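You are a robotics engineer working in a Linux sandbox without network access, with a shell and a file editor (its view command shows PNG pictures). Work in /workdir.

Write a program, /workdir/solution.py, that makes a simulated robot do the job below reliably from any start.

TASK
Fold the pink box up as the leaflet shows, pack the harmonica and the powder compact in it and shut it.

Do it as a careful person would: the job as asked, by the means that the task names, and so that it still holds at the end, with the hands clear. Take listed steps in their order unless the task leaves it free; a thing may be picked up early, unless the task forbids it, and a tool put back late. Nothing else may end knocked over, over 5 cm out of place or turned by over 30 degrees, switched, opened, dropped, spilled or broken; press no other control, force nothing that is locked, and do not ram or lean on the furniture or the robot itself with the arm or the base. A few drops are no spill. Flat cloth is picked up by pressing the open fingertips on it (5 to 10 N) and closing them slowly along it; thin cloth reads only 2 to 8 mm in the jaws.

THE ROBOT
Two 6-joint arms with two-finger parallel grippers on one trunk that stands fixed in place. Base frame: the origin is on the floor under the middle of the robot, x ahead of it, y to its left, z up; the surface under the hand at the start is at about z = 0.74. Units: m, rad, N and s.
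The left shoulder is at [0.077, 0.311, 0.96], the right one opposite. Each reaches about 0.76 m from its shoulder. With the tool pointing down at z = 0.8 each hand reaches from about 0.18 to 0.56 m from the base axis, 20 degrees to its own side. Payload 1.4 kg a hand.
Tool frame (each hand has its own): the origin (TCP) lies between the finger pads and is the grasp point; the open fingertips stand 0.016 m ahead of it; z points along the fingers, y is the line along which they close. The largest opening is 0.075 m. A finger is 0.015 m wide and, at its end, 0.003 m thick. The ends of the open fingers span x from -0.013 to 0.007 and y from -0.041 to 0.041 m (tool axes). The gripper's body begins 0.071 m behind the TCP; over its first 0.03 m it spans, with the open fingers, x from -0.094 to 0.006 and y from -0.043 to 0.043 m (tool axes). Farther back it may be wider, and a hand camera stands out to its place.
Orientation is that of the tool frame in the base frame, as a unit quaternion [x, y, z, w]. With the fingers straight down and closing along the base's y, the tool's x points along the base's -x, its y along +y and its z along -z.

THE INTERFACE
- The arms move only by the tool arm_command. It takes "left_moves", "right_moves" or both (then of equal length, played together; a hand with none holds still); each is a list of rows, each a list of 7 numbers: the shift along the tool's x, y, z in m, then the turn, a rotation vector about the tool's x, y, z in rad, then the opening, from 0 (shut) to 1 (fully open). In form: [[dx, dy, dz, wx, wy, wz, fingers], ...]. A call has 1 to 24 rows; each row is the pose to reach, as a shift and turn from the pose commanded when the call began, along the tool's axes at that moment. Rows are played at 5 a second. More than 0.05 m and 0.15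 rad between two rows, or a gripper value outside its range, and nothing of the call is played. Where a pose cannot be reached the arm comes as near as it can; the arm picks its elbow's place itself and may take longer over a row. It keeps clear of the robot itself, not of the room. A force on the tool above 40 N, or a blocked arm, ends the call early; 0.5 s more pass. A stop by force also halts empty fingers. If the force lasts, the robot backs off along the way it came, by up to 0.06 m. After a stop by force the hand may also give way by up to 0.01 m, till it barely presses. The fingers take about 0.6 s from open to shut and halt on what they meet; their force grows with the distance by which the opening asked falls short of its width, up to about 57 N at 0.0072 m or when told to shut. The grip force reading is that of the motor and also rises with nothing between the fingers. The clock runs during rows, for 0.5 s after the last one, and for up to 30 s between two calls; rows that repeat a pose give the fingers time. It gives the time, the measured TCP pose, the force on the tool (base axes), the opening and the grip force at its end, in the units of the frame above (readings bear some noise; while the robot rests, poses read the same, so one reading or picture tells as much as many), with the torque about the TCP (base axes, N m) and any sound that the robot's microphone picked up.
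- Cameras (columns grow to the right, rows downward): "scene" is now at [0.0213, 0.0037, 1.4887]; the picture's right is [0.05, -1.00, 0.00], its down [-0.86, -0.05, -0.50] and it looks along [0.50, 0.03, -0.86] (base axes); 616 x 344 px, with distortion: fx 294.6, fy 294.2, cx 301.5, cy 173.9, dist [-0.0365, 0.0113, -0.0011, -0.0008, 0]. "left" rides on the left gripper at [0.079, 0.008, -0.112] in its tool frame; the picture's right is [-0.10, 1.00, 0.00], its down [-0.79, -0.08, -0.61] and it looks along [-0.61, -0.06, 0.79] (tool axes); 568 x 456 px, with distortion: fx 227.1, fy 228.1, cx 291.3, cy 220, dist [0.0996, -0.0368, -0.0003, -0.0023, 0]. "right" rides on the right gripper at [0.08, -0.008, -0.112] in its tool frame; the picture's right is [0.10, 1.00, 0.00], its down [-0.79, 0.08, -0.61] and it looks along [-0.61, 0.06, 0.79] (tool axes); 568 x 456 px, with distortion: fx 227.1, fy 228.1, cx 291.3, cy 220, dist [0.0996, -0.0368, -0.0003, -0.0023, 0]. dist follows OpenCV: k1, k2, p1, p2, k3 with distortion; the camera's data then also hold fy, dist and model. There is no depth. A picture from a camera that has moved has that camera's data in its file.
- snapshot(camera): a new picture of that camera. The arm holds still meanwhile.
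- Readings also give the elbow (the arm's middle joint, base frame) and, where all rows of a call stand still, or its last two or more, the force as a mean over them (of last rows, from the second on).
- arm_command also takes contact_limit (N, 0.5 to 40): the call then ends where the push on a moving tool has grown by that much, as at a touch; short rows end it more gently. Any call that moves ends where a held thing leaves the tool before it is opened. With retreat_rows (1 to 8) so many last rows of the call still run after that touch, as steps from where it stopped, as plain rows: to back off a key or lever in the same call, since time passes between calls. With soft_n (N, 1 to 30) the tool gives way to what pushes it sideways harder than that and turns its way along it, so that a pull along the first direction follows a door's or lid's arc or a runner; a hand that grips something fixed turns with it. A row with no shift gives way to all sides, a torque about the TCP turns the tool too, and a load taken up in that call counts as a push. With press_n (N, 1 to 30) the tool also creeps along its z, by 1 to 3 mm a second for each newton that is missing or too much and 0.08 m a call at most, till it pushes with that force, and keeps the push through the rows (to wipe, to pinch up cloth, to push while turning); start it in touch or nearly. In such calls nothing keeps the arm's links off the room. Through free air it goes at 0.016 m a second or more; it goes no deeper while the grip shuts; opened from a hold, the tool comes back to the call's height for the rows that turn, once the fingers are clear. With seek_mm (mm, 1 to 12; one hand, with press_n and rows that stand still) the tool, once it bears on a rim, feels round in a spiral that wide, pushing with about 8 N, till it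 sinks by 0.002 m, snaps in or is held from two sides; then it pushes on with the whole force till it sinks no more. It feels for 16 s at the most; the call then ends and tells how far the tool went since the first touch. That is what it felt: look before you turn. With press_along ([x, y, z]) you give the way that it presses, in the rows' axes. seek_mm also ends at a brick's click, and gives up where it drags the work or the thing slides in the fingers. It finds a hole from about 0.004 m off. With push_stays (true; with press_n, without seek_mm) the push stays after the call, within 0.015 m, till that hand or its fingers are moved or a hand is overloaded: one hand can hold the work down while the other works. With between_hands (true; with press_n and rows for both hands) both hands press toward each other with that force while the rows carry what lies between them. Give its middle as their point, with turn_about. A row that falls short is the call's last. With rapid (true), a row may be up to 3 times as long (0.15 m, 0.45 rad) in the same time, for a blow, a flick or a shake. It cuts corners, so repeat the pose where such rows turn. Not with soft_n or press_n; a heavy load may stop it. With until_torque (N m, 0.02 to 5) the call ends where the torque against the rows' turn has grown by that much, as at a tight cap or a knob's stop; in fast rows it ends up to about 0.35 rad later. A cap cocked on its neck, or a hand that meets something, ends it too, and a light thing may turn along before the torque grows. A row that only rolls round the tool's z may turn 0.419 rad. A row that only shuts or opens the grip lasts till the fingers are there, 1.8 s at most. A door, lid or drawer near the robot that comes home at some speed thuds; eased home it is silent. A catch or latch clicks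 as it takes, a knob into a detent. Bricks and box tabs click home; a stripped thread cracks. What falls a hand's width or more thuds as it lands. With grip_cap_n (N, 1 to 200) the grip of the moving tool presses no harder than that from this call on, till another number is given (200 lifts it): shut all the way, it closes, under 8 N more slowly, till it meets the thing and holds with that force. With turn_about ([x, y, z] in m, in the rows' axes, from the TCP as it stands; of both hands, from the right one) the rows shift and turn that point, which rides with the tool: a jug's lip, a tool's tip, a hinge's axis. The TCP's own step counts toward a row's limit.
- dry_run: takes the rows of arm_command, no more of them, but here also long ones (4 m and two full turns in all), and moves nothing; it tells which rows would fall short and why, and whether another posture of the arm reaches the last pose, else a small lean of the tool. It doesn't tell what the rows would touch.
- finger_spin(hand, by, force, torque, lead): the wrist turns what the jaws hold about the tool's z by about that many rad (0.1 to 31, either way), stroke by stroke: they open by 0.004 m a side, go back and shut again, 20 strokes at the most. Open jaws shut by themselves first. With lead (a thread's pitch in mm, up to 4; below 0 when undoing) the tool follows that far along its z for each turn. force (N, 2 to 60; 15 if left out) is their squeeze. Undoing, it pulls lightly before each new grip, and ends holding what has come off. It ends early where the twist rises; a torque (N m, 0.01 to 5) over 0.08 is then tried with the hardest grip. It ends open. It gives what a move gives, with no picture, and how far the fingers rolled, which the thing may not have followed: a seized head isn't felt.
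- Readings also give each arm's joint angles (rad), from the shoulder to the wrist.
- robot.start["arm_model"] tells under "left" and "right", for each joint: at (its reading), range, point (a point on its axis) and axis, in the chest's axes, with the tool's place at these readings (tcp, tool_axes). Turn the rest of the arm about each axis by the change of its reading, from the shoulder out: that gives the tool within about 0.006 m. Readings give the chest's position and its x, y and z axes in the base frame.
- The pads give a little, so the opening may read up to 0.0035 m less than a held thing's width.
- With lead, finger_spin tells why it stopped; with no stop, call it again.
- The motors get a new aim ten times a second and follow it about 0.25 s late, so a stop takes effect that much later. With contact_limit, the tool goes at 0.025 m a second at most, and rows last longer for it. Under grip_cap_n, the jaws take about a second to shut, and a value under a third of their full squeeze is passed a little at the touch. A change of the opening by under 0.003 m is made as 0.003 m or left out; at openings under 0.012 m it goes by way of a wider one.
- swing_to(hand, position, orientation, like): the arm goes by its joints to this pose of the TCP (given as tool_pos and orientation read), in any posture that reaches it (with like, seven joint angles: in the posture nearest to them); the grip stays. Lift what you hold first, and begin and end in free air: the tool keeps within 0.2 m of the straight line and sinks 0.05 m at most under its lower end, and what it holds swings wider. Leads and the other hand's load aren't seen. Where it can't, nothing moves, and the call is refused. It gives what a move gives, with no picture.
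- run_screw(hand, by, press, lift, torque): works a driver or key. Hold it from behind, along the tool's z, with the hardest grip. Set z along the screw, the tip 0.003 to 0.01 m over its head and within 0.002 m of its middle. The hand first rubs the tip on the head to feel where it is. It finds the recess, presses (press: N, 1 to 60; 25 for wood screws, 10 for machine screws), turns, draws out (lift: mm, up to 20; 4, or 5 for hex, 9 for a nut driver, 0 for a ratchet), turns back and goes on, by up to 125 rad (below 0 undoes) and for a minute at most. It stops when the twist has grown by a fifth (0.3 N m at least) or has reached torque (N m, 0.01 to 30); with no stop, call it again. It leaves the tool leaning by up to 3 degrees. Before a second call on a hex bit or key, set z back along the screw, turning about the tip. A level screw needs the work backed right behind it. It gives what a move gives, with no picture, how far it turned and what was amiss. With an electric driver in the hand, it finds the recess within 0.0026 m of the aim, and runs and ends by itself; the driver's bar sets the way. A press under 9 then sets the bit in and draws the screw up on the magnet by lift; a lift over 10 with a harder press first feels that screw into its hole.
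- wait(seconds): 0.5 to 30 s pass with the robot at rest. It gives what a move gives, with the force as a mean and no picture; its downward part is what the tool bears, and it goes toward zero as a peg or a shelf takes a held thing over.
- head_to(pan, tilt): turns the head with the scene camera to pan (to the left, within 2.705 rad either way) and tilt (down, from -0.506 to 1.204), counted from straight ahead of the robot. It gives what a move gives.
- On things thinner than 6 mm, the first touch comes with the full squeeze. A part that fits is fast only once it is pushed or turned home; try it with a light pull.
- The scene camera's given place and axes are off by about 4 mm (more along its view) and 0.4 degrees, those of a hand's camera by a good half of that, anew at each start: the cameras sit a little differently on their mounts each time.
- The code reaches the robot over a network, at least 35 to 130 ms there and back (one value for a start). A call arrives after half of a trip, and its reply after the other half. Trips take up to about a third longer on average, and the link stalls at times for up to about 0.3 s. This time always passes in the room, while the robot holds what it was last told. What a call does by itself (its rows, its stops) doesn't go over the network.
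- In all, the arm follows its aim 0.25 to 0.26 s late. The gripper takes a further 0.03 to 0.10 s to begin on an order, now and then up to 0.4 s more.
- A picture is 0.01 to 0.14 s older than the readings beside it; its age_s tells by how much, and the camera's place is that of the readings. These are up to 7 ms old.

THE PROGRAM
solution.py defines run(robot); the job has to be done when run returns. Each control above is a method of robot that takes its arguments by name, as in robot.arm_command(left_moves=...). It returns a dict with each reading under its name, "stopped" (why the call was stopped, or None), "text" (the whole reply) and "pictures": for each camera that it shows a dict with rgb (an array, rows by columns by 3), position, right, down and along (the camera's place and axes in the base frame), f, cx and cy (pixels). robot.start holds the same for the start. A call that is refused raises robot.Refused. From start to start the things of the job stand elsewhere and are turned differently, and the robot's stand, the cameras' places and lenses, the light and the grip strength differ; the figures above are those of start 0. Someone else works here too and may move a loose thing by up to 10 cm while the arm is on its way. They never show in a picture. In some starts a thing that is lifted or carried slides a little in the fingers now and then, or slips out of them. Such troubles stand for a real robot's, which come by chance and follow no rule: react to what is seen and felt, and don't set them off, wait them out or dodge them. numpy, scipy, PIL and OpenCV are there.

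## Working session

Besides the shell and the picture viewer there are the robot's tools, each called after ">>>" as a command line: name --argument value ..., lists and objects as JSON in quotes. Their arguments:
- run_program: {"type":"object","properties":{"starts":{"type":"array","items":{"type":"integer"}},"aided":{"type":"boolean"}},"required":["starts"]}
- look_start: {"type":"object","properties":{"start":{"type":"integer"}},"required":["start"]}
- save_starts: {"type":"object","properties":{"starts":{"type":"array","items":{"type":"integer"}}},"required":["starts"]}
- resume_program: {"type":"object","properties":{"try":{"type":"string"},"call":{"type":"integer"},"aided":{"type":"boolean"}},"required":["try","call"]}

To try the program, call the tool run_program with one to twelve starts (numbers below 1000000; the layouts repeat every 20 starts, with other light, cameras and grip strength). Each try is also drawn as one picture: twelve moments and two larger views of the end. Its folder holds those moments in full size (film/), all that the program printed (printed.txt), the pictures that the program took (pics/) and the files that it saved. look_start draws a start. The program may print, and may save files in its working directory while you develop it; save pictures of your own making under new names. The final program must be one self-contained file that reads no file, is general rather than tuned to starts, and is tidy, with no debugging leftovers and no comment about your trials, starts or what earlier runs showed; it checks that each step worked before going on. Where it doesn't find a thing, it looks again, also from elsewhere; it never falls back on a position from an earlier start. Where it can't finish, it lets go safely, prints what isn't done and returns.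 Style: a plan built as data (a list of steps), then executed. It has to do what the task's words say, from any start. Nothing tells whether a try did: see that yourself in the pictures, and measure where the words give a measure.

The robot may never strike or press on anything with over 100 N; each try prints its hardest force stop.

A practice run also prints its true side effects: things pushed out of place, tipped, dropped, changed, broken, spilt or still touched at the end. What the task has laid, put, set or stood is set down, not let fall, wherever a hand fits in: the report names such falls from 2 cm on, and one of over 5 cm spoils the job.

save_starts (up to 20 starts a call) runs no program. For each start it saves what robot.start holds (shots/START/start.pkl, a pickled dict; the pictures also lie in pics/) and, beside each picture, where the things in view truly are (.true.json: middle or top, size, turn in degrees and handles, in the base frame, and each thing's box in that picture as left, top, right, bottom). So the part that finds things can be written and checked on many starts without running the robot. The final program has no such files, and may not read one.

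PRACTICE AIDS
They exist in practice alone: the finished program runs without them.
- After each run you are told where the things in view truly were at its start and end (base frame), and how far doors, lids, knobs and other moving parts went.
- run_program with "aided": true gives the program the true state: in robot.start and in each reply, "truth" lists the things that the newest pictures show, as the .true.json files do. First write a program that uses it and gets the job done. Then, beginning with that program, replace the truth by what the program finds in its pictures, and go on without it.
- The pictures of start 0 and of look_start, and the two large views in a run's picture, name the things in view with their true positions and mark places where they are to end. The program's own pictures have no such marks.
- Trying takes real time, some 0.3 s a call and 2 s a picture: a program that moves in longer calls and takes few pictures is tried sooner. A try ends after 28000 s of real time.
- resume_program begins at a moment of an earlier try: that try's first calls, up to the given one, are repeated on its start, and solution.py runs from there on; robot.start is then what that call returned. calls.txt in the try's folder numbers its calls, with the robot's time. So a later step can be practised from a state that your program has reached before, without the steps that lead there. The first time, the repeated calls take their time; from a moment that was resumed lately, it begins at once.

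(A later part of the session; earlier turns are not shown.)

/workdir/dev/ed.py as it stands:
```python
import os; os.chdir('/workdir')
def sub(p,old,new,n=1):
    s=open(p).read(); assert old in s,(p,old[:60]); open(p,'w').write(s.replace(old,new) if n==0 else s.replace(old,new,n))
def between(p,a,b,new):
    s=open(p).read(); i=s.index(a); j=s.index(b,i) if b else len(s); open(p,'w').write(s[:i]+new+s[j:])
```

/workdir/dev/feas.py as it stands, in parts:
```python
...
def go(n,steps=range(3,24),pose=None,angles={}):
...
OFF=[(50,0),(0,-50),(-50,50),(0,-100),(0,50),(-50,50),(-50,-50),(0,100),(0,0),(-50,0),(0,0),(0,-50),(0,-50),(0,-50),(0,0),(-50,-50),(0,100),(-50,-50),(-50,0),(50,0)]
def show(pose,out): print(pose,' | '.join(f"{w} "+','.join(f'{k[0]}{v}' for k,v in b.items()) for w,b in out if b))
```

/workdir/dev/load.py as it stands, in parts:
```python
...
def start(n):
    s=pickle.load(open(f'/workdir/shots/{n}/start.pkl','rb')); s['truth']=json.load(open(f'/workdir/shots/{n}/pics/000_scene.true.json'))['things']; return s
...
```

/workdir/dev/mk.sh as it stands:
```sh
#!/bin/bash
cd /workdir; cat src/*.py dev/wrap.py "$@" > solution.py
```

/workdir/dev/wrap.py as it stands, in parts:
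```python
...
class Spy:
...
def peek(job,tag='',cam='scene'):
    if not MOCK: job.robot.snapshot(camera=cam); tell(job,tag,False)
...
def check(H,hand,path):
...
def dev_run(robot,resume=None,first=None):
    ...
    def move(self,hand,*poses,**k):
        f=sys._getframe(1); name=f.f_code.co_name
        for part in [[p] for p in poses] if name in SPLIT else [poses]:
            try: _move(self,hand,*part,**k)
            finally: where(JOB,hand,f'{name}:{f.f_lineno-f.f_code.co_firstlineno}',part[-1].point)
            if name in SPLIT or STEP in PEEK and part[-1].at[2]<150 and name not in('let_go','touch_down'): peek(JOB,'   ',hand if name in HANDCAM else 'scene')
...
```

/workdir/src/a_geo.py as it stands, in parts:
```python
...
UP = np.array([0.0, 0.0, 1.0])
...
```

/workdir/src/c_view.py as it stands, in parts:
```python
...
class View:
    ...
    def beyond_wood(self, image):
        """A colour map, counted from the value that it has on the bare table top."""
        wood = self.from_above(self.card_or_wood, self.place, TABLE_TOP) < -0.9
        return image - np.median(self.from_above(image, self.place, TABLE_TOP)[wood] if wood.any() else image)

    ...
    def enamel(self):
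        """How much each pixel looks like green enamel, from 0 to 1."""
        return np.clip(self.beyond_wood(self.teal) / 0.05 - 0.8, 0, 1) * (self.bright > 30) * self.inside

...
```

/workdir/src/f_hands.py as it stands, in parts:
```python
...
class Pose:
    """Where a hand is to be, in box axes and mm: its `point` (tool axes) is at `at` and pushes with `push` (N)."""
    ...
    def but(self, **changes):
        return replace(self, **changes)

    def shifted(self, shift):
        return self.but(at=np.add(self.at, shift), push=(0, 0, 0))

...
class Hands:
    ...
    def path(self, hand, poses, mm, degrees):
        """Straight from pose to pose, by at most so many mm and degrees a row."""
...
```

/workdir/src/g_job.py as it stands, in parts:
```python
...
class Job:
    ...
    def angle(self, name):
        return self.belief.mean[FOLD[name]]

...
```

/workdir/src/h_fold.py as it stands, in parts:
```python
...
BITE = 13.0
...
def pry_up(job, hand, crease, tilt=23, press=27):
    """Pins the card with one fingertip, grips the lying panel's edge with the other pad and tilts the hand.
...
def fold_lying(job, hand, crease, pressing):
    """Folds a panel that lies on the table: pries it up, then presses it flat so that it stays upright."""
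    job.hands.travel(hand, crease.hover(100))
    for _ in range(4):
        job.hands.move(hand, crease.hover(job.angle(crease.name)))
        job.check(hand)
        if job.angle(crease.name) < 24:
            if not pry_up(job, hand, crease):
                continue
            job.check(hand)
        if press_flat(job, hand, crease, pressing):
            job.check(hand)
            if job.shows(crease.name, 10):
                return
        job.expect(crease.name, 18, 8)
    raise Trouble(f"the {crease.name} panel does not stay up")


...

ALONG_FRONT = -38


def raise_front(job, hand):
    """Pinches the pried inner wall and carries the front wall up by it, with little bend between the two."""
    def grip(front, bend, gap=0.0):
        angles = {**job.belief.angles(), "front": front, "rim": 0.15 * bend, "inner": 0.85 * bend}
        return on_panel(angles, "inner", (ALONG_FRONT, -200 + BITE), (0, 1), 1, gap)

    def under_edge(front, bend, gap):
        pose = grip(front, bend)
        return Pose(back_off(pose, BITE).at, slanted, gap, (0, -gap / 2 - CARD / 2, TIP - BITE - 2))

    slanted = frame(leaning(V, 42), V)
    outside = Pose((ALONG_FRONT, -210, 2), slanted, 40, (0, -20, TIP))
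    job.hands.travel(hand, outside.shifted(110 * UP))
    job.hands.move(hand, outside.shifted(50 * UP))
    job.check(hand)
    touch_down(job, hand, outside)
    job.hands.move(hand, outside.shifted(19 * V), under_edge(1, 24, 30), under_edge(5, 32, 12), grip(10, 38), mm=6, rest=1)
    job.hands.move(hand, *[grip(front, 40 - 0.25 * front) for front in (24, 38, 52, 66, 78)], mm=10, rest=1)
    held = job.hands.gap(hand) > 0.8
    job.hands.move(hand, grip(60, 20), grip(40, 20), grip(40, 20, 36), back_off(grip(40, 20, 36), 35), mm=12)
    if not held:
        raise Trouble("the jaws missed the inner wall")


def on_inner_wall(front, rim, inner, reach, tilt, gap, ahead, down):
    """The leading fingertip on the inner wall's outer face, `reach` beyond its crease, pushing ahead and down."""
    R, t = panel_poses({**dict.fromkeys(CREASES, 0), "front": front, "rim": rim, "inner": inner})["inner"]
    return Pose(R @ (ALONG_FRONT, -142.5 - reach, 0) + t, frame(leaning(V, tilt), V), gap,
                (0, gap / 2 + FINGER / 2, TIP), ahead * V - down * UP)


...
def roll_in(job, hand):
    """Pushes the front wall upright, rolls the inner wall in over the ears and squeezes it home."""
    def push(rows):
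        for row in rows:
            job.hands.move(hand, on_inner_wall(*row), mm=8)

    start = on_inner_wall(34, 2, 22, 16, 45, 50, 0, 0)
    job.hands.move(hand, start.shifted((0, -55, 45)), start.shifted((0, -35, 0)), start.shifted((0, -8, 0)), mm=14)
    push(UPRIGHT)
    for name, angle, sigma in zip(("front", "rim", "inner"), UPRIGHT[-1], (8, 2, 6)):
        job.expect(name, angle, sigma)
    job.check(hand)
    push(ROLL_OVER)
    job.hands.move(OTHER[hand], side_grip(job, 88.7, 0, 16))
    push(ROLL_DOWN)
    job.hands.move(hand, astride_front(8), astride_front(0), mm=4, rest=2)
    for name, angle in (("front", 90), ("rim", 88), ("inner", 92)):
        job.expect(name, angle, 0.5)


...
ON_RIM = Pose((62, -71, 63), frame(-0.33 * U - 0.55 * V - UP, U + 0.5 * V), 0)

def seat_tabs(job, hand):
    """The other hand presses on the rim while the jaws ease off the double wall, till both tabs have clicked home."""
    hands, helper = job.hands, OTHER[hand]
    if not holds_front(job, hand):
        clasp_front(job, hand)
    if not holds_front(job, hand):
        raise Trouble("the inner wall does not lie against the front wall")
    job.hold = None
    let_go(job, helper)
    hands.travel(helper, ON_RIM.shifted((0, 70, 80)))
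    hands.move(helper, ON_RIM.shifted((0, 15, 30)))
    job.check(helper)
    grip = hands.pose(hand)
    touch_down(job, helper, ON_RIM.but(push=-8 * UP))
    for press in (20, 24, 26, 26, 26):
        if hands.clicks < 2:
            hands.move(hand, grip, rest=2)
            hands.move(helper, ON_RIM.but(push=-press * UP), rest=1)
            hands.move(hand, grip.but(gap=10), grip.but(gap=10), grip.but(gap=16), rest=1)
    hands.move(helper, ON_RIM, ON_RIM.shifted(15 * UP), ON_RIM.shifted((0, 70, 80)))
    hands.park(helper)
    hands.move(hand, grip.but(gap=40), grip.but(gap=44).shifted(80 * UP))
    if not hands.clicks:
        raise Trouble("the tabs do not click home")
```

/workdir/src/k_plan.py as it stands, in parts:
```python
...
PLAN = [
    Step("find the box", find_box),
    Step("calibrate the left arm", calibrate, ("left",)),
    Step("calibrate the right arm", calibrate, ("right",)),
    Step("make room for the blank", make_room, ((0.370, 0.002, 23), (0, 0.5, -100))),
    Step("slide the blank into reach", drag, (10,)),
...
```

View /workdir/v/a.png

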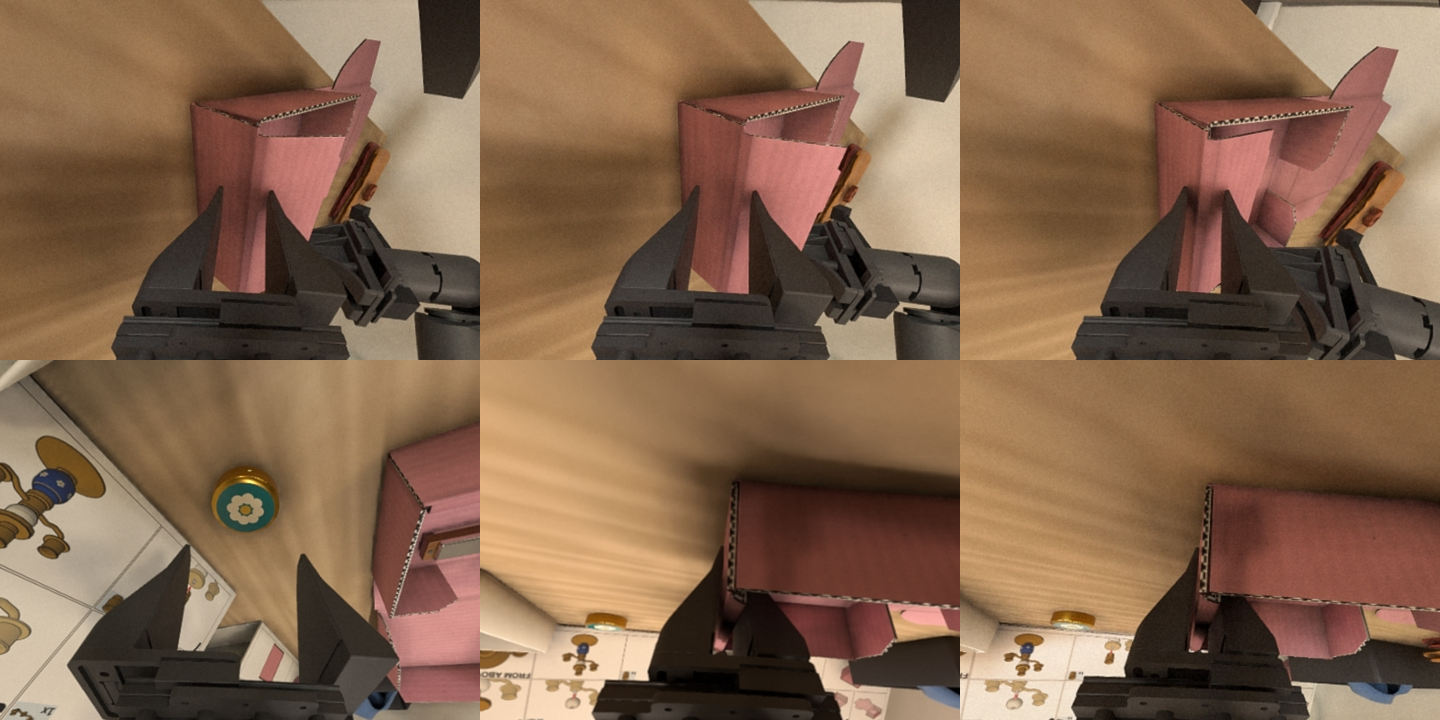

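```bash
cd /workdir; python - <<'EOF'
import sys; sys.path.insert(0,'dev')
from ed import *
sub('src/c_view.py','self.beyond_wood(self.teal) / 0.05 - 0.8','self.beyond_wood(self.teal) / 0.06 - 1')
sub('src/h_fold.py','''ALONG_FRONT = -38
''','''# Where the front wall is worked, across the box; nearer to the robot while the gripper's body is low over the table.
ALONG_FRONT, ALONG_FRONT_LOW = -38, -51
''')
sub('src/h_fold.py','(ALONG_FRONT, -200 + BITE)','(ALONG_FRONT_LOW, -200 + BITE)')
sub('src/h_fold.py','outside = Pose((ALONG_FRONT, -210, 2)','outside = Pose((ALONG_FRONT_LOW, -210, 2)')
sub('src/h_fold.py','''    start = on_inner_wall(34, 2, 22, 16, 45, 50, 0, 0)
    job.hands.move(hand, start.shifted((0, -55, 45)), start.shifted((0, -35, 0)), start.shifted((0, -8, 0)), mm=14)
''','''    start = on_inner_wall(34, 2, 22, 16, 45, 50, 0, 0).shifted((ALONG_FRONT_LOW - ALONG_FRONT) * U)
    job.hands.move(hand, start.shifted((0, -55, 45)), start.shifted((0, -35, 0)), start.shifted((0, -8, 0)), mm=14)
''')
EOF
python dev/show.py 117_start314; python dev/show.py 117_start317; python dev/show.py 117_start318; python dev/show.py 111_start212; cat src/e_belief.py
```

```text
['4s', '6l', '8l', '10l', '12l', '14l', '16l', '18s', '20r', '22r', '24r', '26r', '28r', '30r', '32s', '33s', '34s', '35s', '38s', '48s', '60l', '74l', '85l', '88l', '102l', '113l', '122r', '145r', '151r', '154r', '160r', '170l', '176l', '179l', '185l', '194l', '200r', '210r', '229l', '230s', '242s', '243s', '246l', '257s', '258s', '261r', '265s', '269l', '283l', '294l', '297l', '328l', '355l', '386l', '418s', '421r', '427l', '441l', '452l', '455l', '469l', '478l', '481l', '488s', '492s', '493s', '496l', '503l', '509s', '510s', '511s', '512s', '515r', '522r', '528s', '529s', '532r', '556s']
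['4s', '6l', '8l', '10l', '12l', '14l', '16l', '18s', '20r', '22r', '24r', '26r', '28r', '30r', '32s', '33s', '34s', '35s', '38s', '48s', '60l', '74l', '85l', '88l', '102l', '113l', '122r', '145r', '151r', '154r', '160r', '170l', '176l', '179l', '185l', '194l', '200r', '210r', '229l', '255s', '258l', '271l', '280s', '281s', '284l', '295s', '296s', '299r', '303s', '307l', '321l', '332l', '335l', '349l', '356l', '370l', '381l', '384l', '398l', '407l', '410l', '417s', '421s', '422s', '425l', '432l', '438s', '439s', '440s', '441s', '444r', '451r', '457s', '458s', '461r', '485s']
['4s', '6l', '8l', '10l', '12l', '14l', '16l', '18s', '20r', '22r', '24r', '26r', '28r', '30r', '32s', '33s', '34s', '35s', '38s', '53s', '65l', '79l', '90l', '93l', '107l', '118l', '127r', '150r', '156r', '159r', '165r', '175l', '181l', '184l', '190l', '199l', '205r', '215r', '234l', '235s', '247s', '248s', '251l', '262s', '263s', '266r', '270s', '274l', '294l', '307s', '310r', '316l', '326l', '329l', '358l', '378l', '389l', '392l', '406l', '415l', '418l', '425s', '429s', '430s', '433l', '440l', '446s', '447s', '448s', '449s', '452r', '459r', '465s', '466s', '469r', '493s']
['3s', '5l', '7l', '9l', '11l', '13l', '15l', '17s', '19r', '21r', '23r', '25r', '27r', '29r', '31s', '32s', '33s', '34s', '37s', '48s', '60l', '74l', '85l', '88l', '102l', '113l', '122r', '145r', '151r', '154r', '160r', '170l', '176l', '179l', '185l', '194l', '200r', '210r', '211s', '227l', '253s', '256l', '269l', '270s', '279s', '280s', '283l', '294s', '295s', '298r', '302s', '306l', '320l', '330l', '333l', '347l', '358l', '361l', '375l', '384l', '387l', '394s', '398s', '399s', '402l', '409l', '415s', '416s', '417s', '418s', '421r', '428r', '434s', '435s', '438r', '462s']

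# ---------------------------------------------------------------- what the robot believes

def state_layout():
    """Name -> slice of the estimated state, and each part's first uncertainty (m, rad; folds in degrees)."""
    flaw = np.r_[np.radians([1.5, 2.5, 2.5, 2.5, 2, 2]), [0.007] * 3, np.radians([0.5, 0.5])]
    parts = {"box": [0.02, 0.02, 0.1], "folds": [0.01] * len(CREASES), "slack": np.radians([0.15] * 6),
             "left": flaw, "right": flaw,
             "left camera": [0.002, 0.002, 0.005] + [0.005] * 3,
             "right camera": [0.002, 0.002, 0.005] + [0.005] * 3,
             "scene camera": [0.004, 0.004, 0.008] + [0.007] * 3}
    ends = np.cumsum([len(part) for part in parts.values()])
    return ({name: slice(end - len(part), end) for (name, part), end in zip(parts.items(), ends)},
            np.concatenate(list(parts.values())))


PART, FIRST_SIGMA = state_layout()
FOLD = {name: PART["folds"].start + i for i, name in enumerate(CREASES)}


class Belief:
    """A Gaussian estimate of the box's place and folds, and of the errors of the arms and cameras."""

    def __init__(self, start):
        self.arms = {hand: Arm(start, hand) for hand in HANDS}
        self.mean, self.cov = np.zeros(len(FIRST_SIGMA)), np.diag(FIRST_SIGMA ** 2)
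        self.mounts = {}
        for hand in HANDS:
            R = Rotation.from_quat(start[hand + "_orientation"]).as_matrix()
            axes, place = View(start["pictures"][hand]).place
            self.mounts[hand] = (R.T @ axes, R.T @ (place - start[hand + "_tool_pos"]))

    def flaw(self, hand):
        return self.mean[PART[hand]]

    def box(self, state=None):
        x, y, yaw = (self.mean if state is None else state)[PART["box"]]
        return turn(UP, yaw), np.array([x, y, TABLE])

    def angles(self, state=None):
        return dict(zip(CREASES, (self.mean if state is None else state)[PART["folds"]]))

    def reset(self, index, value, sigma):
        """Forgets what was known about a part of the state."""
        self.mean[index] = value
        self.cov[index, :] = 0
        self.cov[:, index] = 0
        self.loosen(index, sigma)

    def loosen(self, index, sigma):
        index = np.arange(len(self.mean))[index]
        self.cov[index, index] += np.square(sigma)

    def mounted(self, camera, place, state):
        """A camera's axes and place, corrected for how it sits on its mount."""
        error = state[PART[camera + " camera"]]
        return place[0] @ from_rotvec(error[3:]), place[1] + place[0] @ error[:3]

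    def camera(self, camera, view, q, state):
        """Where the camera truly was, in the base frame, when it took the view."""
        if camera == "scene":
            return self.mounted(camera, view.place, state)
        R, place = self.arms[camera].pose(q + state[PART["slack"]], state[PART[camera]])
        axes, offset = self.mounted(camera, self.mounts[camera], state)
        return R @ axes, place + R @ offset

    def model(self, camera, view, q):
        def in_camera(state):
            axes, place = self.camera(camera, view, q, state)
            B, centre = self.box(state)
            R, t = axes.T @ B, axes.T @ (centre - place) * 1000
            angles = self.angles(state)
            return {name: (R @ r, R @ s + t) for name, (r, s) in panel_poses(angles).items()}, angles
        return in_camera

    def see(self, camera, view, q, widest, most_bare=0.125):
        """Takes in a view of the box, whose outline is sought within so many pixels.

        False if too little of the outline is found, or if too large a share of the fitted box shows bare table."""
        self.reset(PART["slack"], 0, FIRST_SIGMA[PART["slack"]])
        model, reaches = self.model(camera, view, q), [reach for reach in (32, 24, 16, 10, 6, 4, 3, 3) if reach <= widest]
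        mean, cov, agree, sought = view.fit(model, self.mean, self.cov, reaches)
        covered = view.card_or_wood[view.draw_box(*model(mean), scale=1)[0] > 0.5]
        if len(agree) < max(25, 0.38 * sought) or (covered < 0).sum() > most_bare * (covered != 0).sum():
            return False
        self.mean, self.cov = mean, cov
        return True

    def silhouette(self, camera, view, q, name, angle):
        """The pixels that the box would cover with one crease folded to this angle."""
        state = self.mean.copy()
        state[FOLD[name]] = angle
        return view.draw_box(*self.model(camera, view, q)(state), scale=1)[0]

    def evidence(self, camera, view, q, name, rival):
        """From -1 to 1: how well a view bears out the believed fold of a crease, as against a rival angle."""
        believed, other = (self.silhouette(camera, view, q, name, angle) for angle in (self.mean[FOLD[name]], rival))
        votes = (believed - other) * view.card_or_wood
        return votes.sum() / max(abs(votes).sum(), 30)

    def likeliest_fold(self, camera, view, q, name):
        return max(range(2, 90, 6), key=lambda angle: (self.silhouette(camera, view, q, name, angle) * view.card_or_wood).sum())

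    def see_fingertips(self, hand, views):
        """Corrects a hand camera's mount by where the open fingertips show in its pictures."""
        bright = np.median([view.bright for view in views], 0).astype(np.float32)
        for side in (-1, 1):
            def pixel(state):
                axes, offset = self.mounted(hand, self.mounts[hand], state)
                return views[0].pixels((np.array([6, side * 38.6, 16]) - offset * 1000) @ axes)

            found = dark_tip(bright, pixel(self.mean))
            if found is not None:
                steps = 1e-3 * FIRST_SIGMA
                slope = np.array([pixel(self.mean + e) - pixel(self.mean) for e in np.diag(steps)]).T / steps
                gain = self.cov @ slope.T @ np.linalg.inv(slope @ self.cov @ slope.T + 0.4 ** 2 * np.eye(2))
                self.mean = self.mean + gain @ (found - pixel(self.mean))
                self.cov = self.cov - gain @ slope @ self.cov

    def search_box(self, view):
        """Seeks the box all over the table in a scene picture, by its silhouette. True if it is there."""
        place = self.camera("scene", view, None, self.mean)
        signs = view.from_above(view.card_or_wood, place)
        state, best = self.mean.copy(), (0, None)
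        model = self.model("scene", view, None)
        for turns in (np.arange(-np.pi, np.pi, 0.12), np.arange(-0.1, 0.11, 0.025)):
            state[PART["box"]] = centre = (0.38, 0, 0) if best[1] is None else best[1]
            best = (0, None)
            for yaw in centre[2] + turns:
                state[PART["box"].stop - 1] = yaw
                shape = (view.from_above(view.draw_box(*model(state), scale=1)[0], place) > 0.5).astype(np.uint8)
                pattern = 2.0 * shape - cv2.dilate(shape, np.ones((9, 9)))
                scores = cv2.matchTemplate(np.pad(signs, 70), pattern.astype(np.float32), cv2.TM_CCORR)
                shift = (np.array(np.unravel_index(scores.argmax(), scores.shape)) - 70) * MAP_CELL
                score = scores.max() / max(abs(pattern).sum(), 1)
                if score > best[0]:
                    best = (score, (*(centre[:2] + shift), yaw))
            if best[0] < 0.35:
                return False
        self.reset(PART["box"], best[1], FIRST_SIGMA[PART["box"]])
        return True
```

```bash
cd /workdir; python dev/show.py 117_start314 297 328 355 386 427 441; sed -n 296,330p runs/117_start314/calls.txt | tr '\n' ';'
```

```text
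296 511.1 s arm_command;297 511.2 s snapshot;298 512.7 s arm_command;299 515.3 s arm_command;300 516.7 s arm_command;301 518.3 s arm_command;302 519.9 s arm_command;303 521.5 s arm_command;304 522.7 s arm_command;305 525.3 s arm_command;306 526.7 s arm_command;307 528.7 s arm_command;308 529.7 s arm_command;309 532.3 s arm_command;310 533.7 s arm_command;311 535.3 s arm_command;312 536.8 s arm_command;313 538.6 s arm_command;314 539.8 s arm_command;315 542.4 s arm_command;316 543.8 s arm_command;317 545.9 s arm_command;318 547.5 s arm_command;319 549.1 s arm_command;320 550.3 s arm_command;321 552.9 s arm_command;322 554.5 s arm_command;323 556.1 s arm_command;324 557.7 s arm_command;325 559.5 s arm_command;326 560.8 s arm_command;327 561.5 s arm_command;328 561.6 s snapshot;329 563.1 s arm_command;330 565.7 s arm_command;
```

View /workdir/v/a.png

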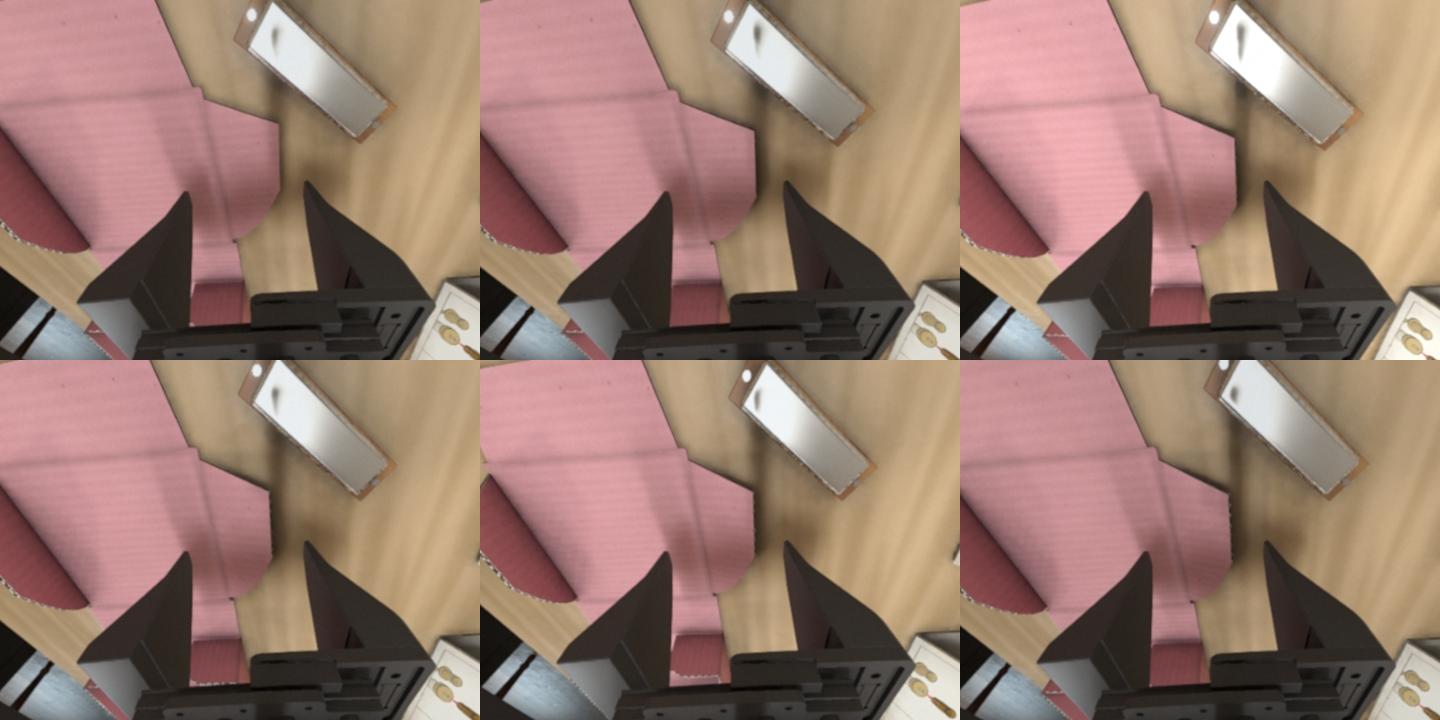

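```bash
cd /workdir; python dev/show.py 117_start317 229 255:290,140,390,215 271 111_start212/227 111_start212/253:290,140,390,215 111_start212/269; sed -n 226,281p runs/117_start317/calls.txt | tr '\n' ';'; ls runs | tail -40 | tr '\n' ' '
```

```text
226 408.2 s arm_command;227 411.5 s arm_command;228 412.8 s arm_command;229 412.9 s snapshot;230 414.4 s arm_command;231 416.3 s arm_command;232 417.6 s arm_command;233 419.1 s arm_command;234 421.0 s arm_command;235 422.5 s arm_command;236 423.6 s arm_command;237 425.6 s arm_command;238 427.1 s arm_command;239 428.2 s arm_command;240 430.2 s arm_command;241 431.7 s arm_command;242 432.7 s arm_command;243 434.7 s arm_command;244 436.2 s arm_command;245 437.3 s arm_command;246 439.3 s arm_command;247 442.4 s arm_command;248 445.7 s arm_command;249 447.9 s arm_command;250 449.1 s arm_command;251 450.4 s arm_command;252 453.1 s arm_command;253 454.0 s swing_to;254 454.8 s swing_to;255 455.0 s snapshot;256 458.2 s arm_command;257 459.5 s arm_command;258 459.7 s snapshot;259 461.2 s arm_command;260 463.3 s arm_command;261 464.8 s arm_command;262 467.0 s arm_command;263 468.5 s arm_command;264 473.0 s arm_command;265 475.7 s arm_command;266 478.2 s arm_command;267 479.8 s arm_command;268 482.7 s arm_command;269 486.1 s arm_command;270 487.4 s arm_command;271 487.6 s snapshot;272 488.9 s arm_command;273 490.8 s arm_command;274 492.9 s arm_command;275 495.9 s arm_command;276 498.0 s arm_command;277 499.4 s arm_command;278 500.7 s arm_command;279 503.3 s arm_command;280 503.5 s snapshot;281 503.6 s snapshot;107_start123 107_start127 107_start128 107_start131 107_start133 107_start134 107_start135 107_start136 107_start137 107_start138 107_start139 108_start123 108_start125 108_start126 108_start133 108_start153 109_start133 110_start133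 111_start201 111_start202 111_start204 111_start205 111_start206 111_start209 111_start210 111_start212 111_start213 111_start215 117_start300 117_start302 117_start303 117_start305 117_start307 117_start308 117_start311 117_start314 117_start316 117_start317 117_start318 117_start319 
```

View /workdir/v/a.png

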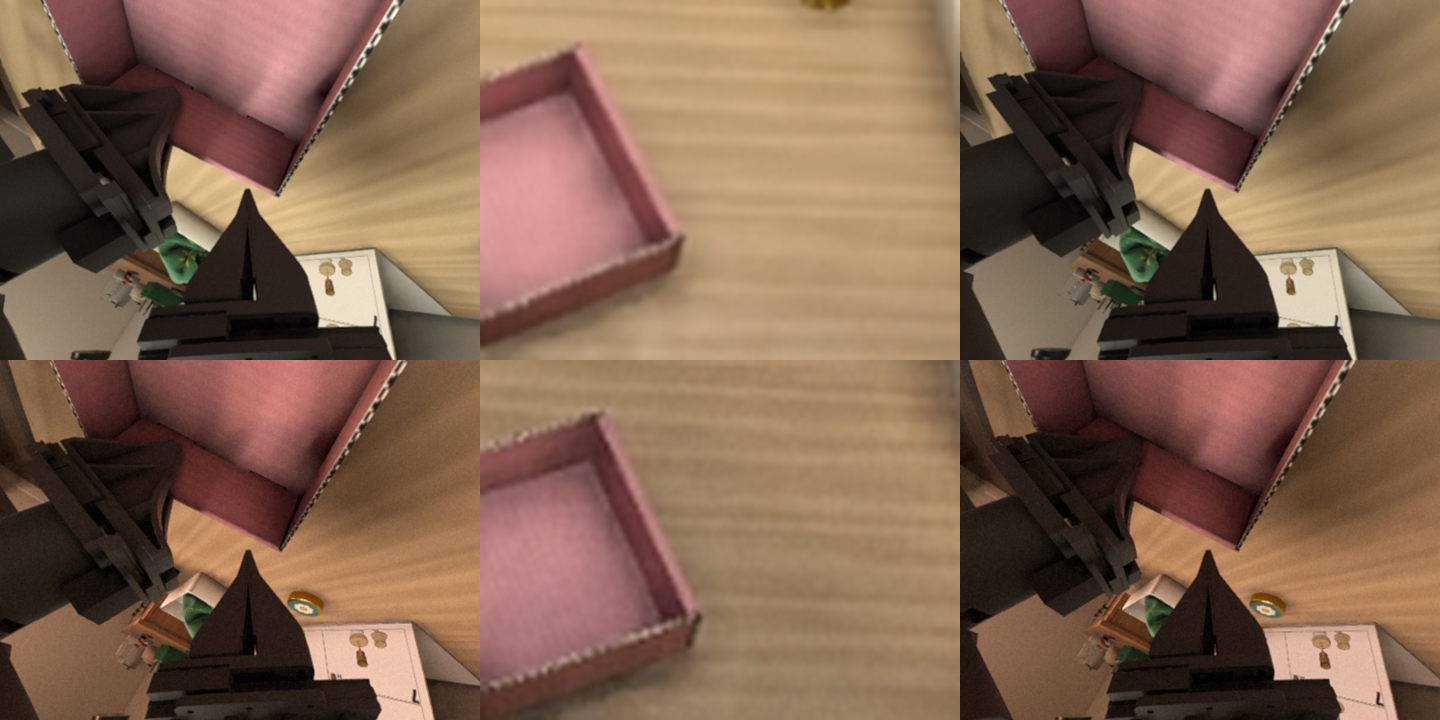

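```bash
cd /workdir; cat dev/ang.py | head -20; sed -n 1,58p dev/wrap.py | cut -c1-330
```

```text
"""ang.py runprefix step [nth] [names]: true angles at the nth look of a step"""
import sys,glob,pickle,re
sys.path.insert(0,'/workdir/dev')
TRUE={'s+':'right side','s-':'left side','fe+':'right front ear','fe-':'left front ear','be+':'right back ear','be-':'left back ear','front':'front wall','rim':'wall top','inner':'inner wall','back':'back wall','lid':'lid','flap':'lid flap','w+':'right lid wing','w-':'left lid wing'}
step=sys.argv[2]; nth=int(sys.argv[3]) if len(sys.argv)>3 else 0; names=sys.argv[4:] or 's+ s- fe+ fe- front rim inner'.split()
for d in sorted(glob.glob(f'/workdir/runs/{sys.argv[1]}*')):
    m=re.search(rf'== {step} .*@(\d+)',open(d+'/log.txt').read())
    if not m: continue
    L=[l for l in pickle.load(open(d+'/looks.pkl','rb')) if l['n']>int(m[1])]
    if len(L)<=nth: continue
    T={t['name']:t for t in L[nth]['truth']}
    print(d.split('/')[-1],L[nth]['n'],' '.join(f"{k}={T['pink box '+TRUE[k]]['now']}" for k in names if 'pink box '+TRUE[k] in T))

# ================================================================ DEV WRAPPER
import pickle, glob, time, traceback
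exec(open('/workdir/dev/col.py').read().replace('K.fk(q)','K(q)'))
np.set_printoptions(precision=1, suppress=True, linewidth=200, legacy='1.25')
MOCK=globals().get('MOCK',False)
TRUE={'side+':'right side','side-':'left side','front ear+':'right front ear','front ear-':'left front ear','back ear+':'right back ear','back ear-':'left back ear','front':'front wall','rim':'wall top','inner':'inner wall','back':'back wall','lid':'lid','flap':'lid flap','wing+':'right lid wing','wing-':'left lid wing'}
BRIEF={n:n.replace('front ear','fe').replace('back ear','be').replace('side','s').replace('wing','w') for n in TRUE}
LOG=open('log.txt','w',buffering=1) if not MOCK else None
def log(*a):
    if LOG: LOG.write(' '.join(map(str,a))+'\n')
class Spy:
    def __init__(s,robot,n=0): s.robot=robot; s.start=robot.start; s.Refused=robot.Refused; s.n=n; s.truth=robot.start.get('truth',[]); s.log=[]
    def __getattr__(s,name):
        def f(**k):
            if s.n>MAXCALLS: raise RuntimeError('too many calls')
            try: o=getattr(s.robot,name)(**k); s.n+=1
            except s.Refused as e: log('  REFUSED',name,str(e)[:200]); raise
            if name=='swing_to': log(f'  #{s.n} swing_to',k['hand'],np.round((np.array(o[k['hand']+'_tool_pos'])-k['position'])*1000),)
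            if name=='snapshot': s.truth=o.get('truth',[])
            for l in o.get('text','').split('\n'):
                if any(w in l for w in ('sound','heard','out of reach','meet','click','thud')): log(f'  #{s.n} !',l[:260])
            if o.get('stopped'): log(f'  #{s.n} STOP',o['stopped'][:150])
            s.last=o; return o
        return f
def true_state(truth):
    a={}; box=None
    for t in truth:
        if t['name']=='pink box': box=t
        for n,tn in TRUE.items():
            if t['name']=='pink box '+tn: a[n]=t['now']
    return box,a
def tell(job,tag='',est=True):
    box,a=true_state(job.robot.truth); b=job.belief; e=b.angles(); s=f'#{job.robot.n} {tag}'
    if box: s+=f" box({box['centre'][0]*1000:.0f},{box['centre'][1]*1000:.0f},{box['yaw']:.0f}"+(f",tilt{box['tilt']}" if box['tilt'] else '')+')'
    if box and est: s+=' err'+str((b.mean[:3]-[*box['centre'][:2],np.radians(box['yaw'])])*[1000,1000,57.3])
    if not box and est: s+=' bel'+str(b.mean[:3]*[1000,1000,57.3])+''.join(f' {BRIEF[n]}={e[n]:.0f}' for n in e if abs(e[n]-job.__dict__.setdefault('tolde',{}).get(n,0))>2); job.tolde=e
    old=job.__dict__.setdefault('told',{})
    for n in a:
        if abs(a[n]-old.get(n,0))>1.5 or est and abs(a[n]-e[n])>4: s+=f' {BRIEF[n]}={a[n]:.0f}'+(f'/{e[n]:.0f}' if est else ''); old[n]=a[n]
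    for t in job.robot.truth:
        if t['name'] in('harmonica','powder compact'):
            c=np.array(t['centre'])*1000
            if np.linalg.norm(c-old.get(t['name'],0))>2: s+=f" {t['name'][:4]}{np.round(c)}y{t['yaw']:.0f}"+(f"t{t['tilt']}" if t.get('tilt') else ''); old[t['name']]=c
    log(s)
def peek(job,tag='',cam='scene'):
    if not MOCK: job.robot.snapshot(camera=cam); tell(job,tag,False)
def where(job,h,tag='',point=(0,0,16)):
    H=job.hands; p=H.pose(h,point); g=H.pose(h,point,H.goal[h])
    if not MOCK: log(f'#{job.robot.n} {tag} {h[0]} at',np.round(p.at).astype(int),'off',np.round(p.at-g.at).astype(int),'o',np.round(np.degrees(to_rotvec(p.axes@g.axes.T))).astype(int),'F',np.round(job.belief.box()[0].T@H.reading[h+'_force']).astype(int),f"gap {H.gap(h):.1f} g{H.reading[h+'_grip_force']:.0f}")
_see=Belief.see; _fit=View.fit
def fit(self,*a):
    global QUALITY; r=_fit(self,*a); QUALITY=(len(r[2]),r[3]); return r
View.fit=fit
def see(self,camera,view,q,widest,*a):
    prior=(self.mean.copy(),self.cov.copy()); ag=_see(self,camera,view,q,widest,*a)
    JOB.robot.log.append(dict(n=JOB.robot.n,camera=camera,q=q,prior=prior,mean=self.mean.copy(),agree=ag,widest=widest,pic={k:v for k,v in JOB.robot.last['pictures'][camera].items() if k!='rgb'},truth=JOB.robot.truth))
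    tell(JOB,f'{camera[0]}{QUALITY}'+('' if ag else ' REJECTED'))
```

```bash
cd /workdir; for r in runs/098_* runs/100_* runs/102_* runs/108_*; do [ -f $r/log.txt ] && echo $r $(grep -c . $r/log.txt); done; grep -n -i "click" runs/108_start133/log.txt | cut -c1-250 | head
```

```text
runs/098_start43 415
runs/098_start47 430
runs/098_start48 387
runs/098_start51 436
runs/098_start53 444
runs/098_start54 414
runs/098_start55 346
runs/098_start57 400
runs/098_start58 437
runs/098_start59 431
runs/100_start100 429
runs/100_start115 411
runs/102_start115 70
runs/108_start123 397
runs/108_start125 423
runs/108_start126 448
runs/108_start133 446
runs/108_start153 432
213:  #234 ! heard: click, click
```

```bash
cd /workdir; for r in runs/098_* runs/100_* runs/108_*; do echo "${r#runs/}: $(awk '/== 15/{f=1} /== 17/{f=0} f' $r/log.txt | grep -o -E '(rim|inner)=[0-9]+|#[0-9]+ ! heard.*|^== 1[56]' | tr '\n' ' ')"; done; awk '/== 15/{f=1} /== 16/{f=0} f' runs/108_start133/log.txt | cut -c1-200
```

```text
098_start43: == 15 inner=105 rim=75 inner=105 rim=75 #256 ! heard: click, click == 16 
098_start47: == 15 inner=102 rim=78 #270 ! heard: click, click == 16 
098_start48: == 15 inner=104 rim=76 inner=104 rim=76 #232 ! heard: click, click == 16 
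098_start51: == 15 inner=104 rim=76 #239 ! heard: click, click == 16 
098_start53: == 15 inner=105 rim=75 #231 ! heard: click, click == 16 
098_start54: == 15 inner=105 rim=75 inner=105 rim=75 #236 ! heard: click, click == 16 
098_start55: == 15 inner=104 rim=76 #245 ! heard: click, click == 16 
098_start57: == 15 inner=99 rim=81 == 16 
098_start58: == 15 inner=106 rim=74 inner=106 rim=74 #240 ! heard: click, click == 16 
098_start59: == 15 inner=108 rim=72 #241 ! heard: click, click == 16 
100_start100: == 15 inner=106 rim=74 #258 ! heard: click, click == 16 
100_start115: == 15 inner=100 rim=81 == 16 
108_start123: == 15 inner=104 rim=77 #243 ! heard: click, click == 16 
108_start125: == 15 inner=101 rim=79 inner=101 rim=79 #247 ! heard: click, click == 16 
108_start126: == 15 inner=104 rim=77 #272 ! heard: click, click == 16 
108_start133: == 15 inner=102 rim=78 #234 ! heard: click, click == 16 
108_start153: == 15 inner=102 rim=78 #267 ! heard: click, click == 16 
== 15 press the tabs home @223 t=375.1
#224 let_go:7 l at [78 35 33] off [-3  2 -3] o [0 0 0] F [-1  2  2] gap 34.0 g0
#225 let_go:8 l at [ 80  60 127] off [-1 -2  2] o [0 0 0] F [ 3 -5  0] gap 34.0 g0
#228 seat_tabs:10 l at [ 61 -55  93] off [-1  1  0] o [0 0 0] F [-3  6  0] gap 0.0 g44
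#229 l(28, 53) box(362,-2,23) err[ 1.4 -4.2 -0.2] front=90/90 inner=102/92 rim=78/88 s-=89/90
#230 touch_down:2 l at [ 61 -72  75] off [-1 -1  0] o [0 0 0] F [ 3 -2  0] gap 0.0 g45
#231 touch_down:4 l at [ 63 -70  65] off [1 1 2] o [0 0 0] F [-3  4  9] gap 0.0 g44
#232 seat_tabs:16 r at [-30 -68  16] off [-1  1  0] o [0 0 0] F [ 1  0 -4] gap 8.6 g58
#233 seat_tabs:17 l at [ 62 -70  62] off [ 0  1 -1] o [1 0 0] F [ 1 -2 20] gap 0.0 g44
  #234 ! heard: click, click
#234 seat_tabs:18 r at [-30 -69  16] off [0 0 0] o [0 0 0] F [ 0  0 -2] gap 15.6 g0
#235 seat_tabs:19 l at [ 62   0 142] off [ 0  1 -1] o [0 0 0] F [ 6 -6  0] gap 0.0 g45
#237 seat_tabs:21 r at [-28 -70  97] off [ 2 -1  1] o [0 0 0] F [-1  0 -2] gap 43.5 g0
```

```bash
cd /workdir; sed -n 110,150p dev/wrap.py | cut -c1-300; python - <<'EOF'
import sys; sys.path.insert(0,'dev')
from ed import *
sub('src/h_fold.py','''            if not pry_up(job, hand, crease):
                continue
            job.check(hand)
''','''            pried = pry_up(job, hand, crease)
            job.check(hand)
            if not pried and job.angle(crease.name) < 14:
                continue
''')
s=open('src/h_fold.py').read(); f=s[s.index('def seat_tabs'):]
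f=f.replace('''grip.but(gap=16), rest=1)
''','''grip.but(gap=16), rest=1)
            peek(job,'stroke','left')
    hands.move(helper, ON_RIM.but(push=-27 * UP), rest=3); peek(job,'extra','left')
    hands.move(helper, ON_RIM, ON_RIM.shifted((0, 15, 30))); peek(job,'off','left')
''').replace('ON_RIM, ON_RIM.shifted(15 * UP), ','')
open('dev/y2.py','w').write(f+'''
PLAN[15]=replace(PLAN[15],work=seat_tabs)
ATTEMPTS=3; MAXCALLS=700; LAST=19
def run(robot): dev_run(robot)
''')
EOF
dev/mk.sh dev/y2.py; cd dev; cat > /tmp/wp3.py <<'EOF'
import sys; sys.path.insert(0,'/workdir/dev')
from feas import *
import feas
feas.LIM['clutter']=25; feas.LIM['stand']=10; feas.VERB=True
G['MAXCALLS']=1e9
for n in sys.argv[1:]: show((n,OFF[int(n)]),go(int(n),range(13,16)))
EOF
OMP_NUM_THREADS=1 python /tmp/wp3.py 7 2 9 3
```

```text
    pickle.dump(dict(i=i,start=job.first,mean=job.belief.mean,cov=job.belief.cov,H={k:getattr(H,k) for k in('aim','goal','load','way','trim','opening','reading','clicks')},hold=next((k for k,v in globals().items() if v is job.hold and v is not None),None),
        job={k:v for k,v in job.__dict__.items() if k not in('robot','belief','hands','sight','first','hold')}),open(f'state_{job.robot.n}.pkl','wb'))
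FRESH=None; PEEK=(); STEP=0; LAST=99; MAXCALLS=640
def dev_run(robot,resume=None,first=None):
    global JOB,STEP
    spy=Spy(robot); i0=0
    if resume:
        S=pickle.load(open(glob.glob(f'/workdir/runs/{resume[0]}*/state_{resume[1]}.pkl')[0],'rb')); spy.start=S['start']; spy.n=resume[1]; i0=S['i'] if first is None else first
    JOB=job=Job(spy); job.first=spy.start
    if resume:
        job.belief.mean,job.belief.cov=S['mean'],S['cov']; job.hands.__dict__.update(S['H']); job.__dict__.update(S['job']); job.hold=globals()[S['hold']] if S.get('hold') else None
    if FRESH:
        job.hands.reading=robot.start; job.hold=None
        for h in HANDS: job.hands.give_up_goal(h); job.hands.aim_afresh(h); job.hands.opening[h]=job.hands.gap(h)
        if callable(FRESH): FRESH(job)
    try:
        for STEP in range(i0,min(len(PLAN),LAST+1)):
            log(f'== {STEP} {PLAN[STEP].goal} @{spy.n} t={job.hands.reading["clock"]}'); save_state(job,STEP)
            if not achieve(job,PLAN[STEP]): print('GAVE UP',STEP); break
        else: log(f'== end @{spy.n} t={job.hands.reading["clock"]}'); save_state(job,STEP+1); print('reached the end',spy.n)
        withdraw(job); peek(job,'final')
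    except Exception as e: print('CRASH in',STEP,traceback.format_exc()[-700:])
    pickle.dump(spy.log,open('looks.pkl','wb'))
if not MOCK:
    import builtins,sys
    def print(*a): log('PRINT',*a); builtins.print(f'#{JOB.robot.n}',*a)
    _move=Hands.move
    def move(self,hand,*poses,**k):
        f=sys._getframe(1); name=f.f_code.co_name
        for part in [[p] for p in poses] if name in SPLIT else [poses]:
            try: _move(self,hand,*part,**k)
            finally: where(JOB,hand,f'{name}:{f.f_lineno-f.f_code.co_firstlineno}',part[-1].point)
            if name in SPLIT or STEP in PEEK and part[-1].at[2]<150 and name not in('let_go','touch_down'): peek(JOB,'   ',hand if name in HANDCAM else 'scene')
    Hands.move=move
    _both=Hands.move_both
    def both(self,poses,mm):
        try: _both(self,poses,mm)
        finally: [where(JOB,h,'both'+str(np.round(p.push).astype(int))) for h,p in poses.items()]
    Hands.move_both=both
SPLIT=HANDCAM=()
     13 clutter 2 r at[ -51. -195.   27.] z[ -0.  67. -74.] g40 box1 [-94. -43. -55.] [ 456. -193.   51.]
     14 clutter 2 r at[ -51. -195.   33.] z[ -0.  71. -71.] g50 box1 [-94. -43. -55.] [ 456. -194.   52.]
     14 arms 12 r at[-38. -63.  12.] z[  -0.   -0. -100.] g32 (18, 15) [ 66. -20. 190.] [ 64.   5. 152.]
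('7', (0, 100)) 13 c2 | 14 c2,a12
     13 clutter 1 r at[ -51. -195.   14.] z[ -0.  67. -74.] g40 box1 -21 [ 462. -216.   69.]
     14 clutter 1 r at[ -51. -200.   44.] z[ -0.  71. -71.] g50 box1 -11 [ 433. -213.   46.]
('2', (-50, 50)) 13 c1 | 14 c1
     13 clutter 2 r at[ -51. -195.   14.] z[ -0.  67. -74.] g40 box1 -19 [ 422. -258.   68.]
     14 clutter 4 r at[ -51. -200.   44.] z[ -0.  71. -71.] g50 box1 -13 [ 411. -257.   62.]
('9', (-50, 0)) 13 c2 | 14 c4
     13 1 5 r [ -51. -210.  112.] [0.0, 0.67, -0.74] [-0.02, 0.91, 1.09, 1.51, 0.95, -0.63]
     14 miss -3 
     14 2 5 r [ -51. -196.   96.] [0.0, 0.71, -0.71] [-0.07, 1.08, 1.0, 1.51, 0.94, -0.71]
('3', (0, -100)) 14 m-3
```

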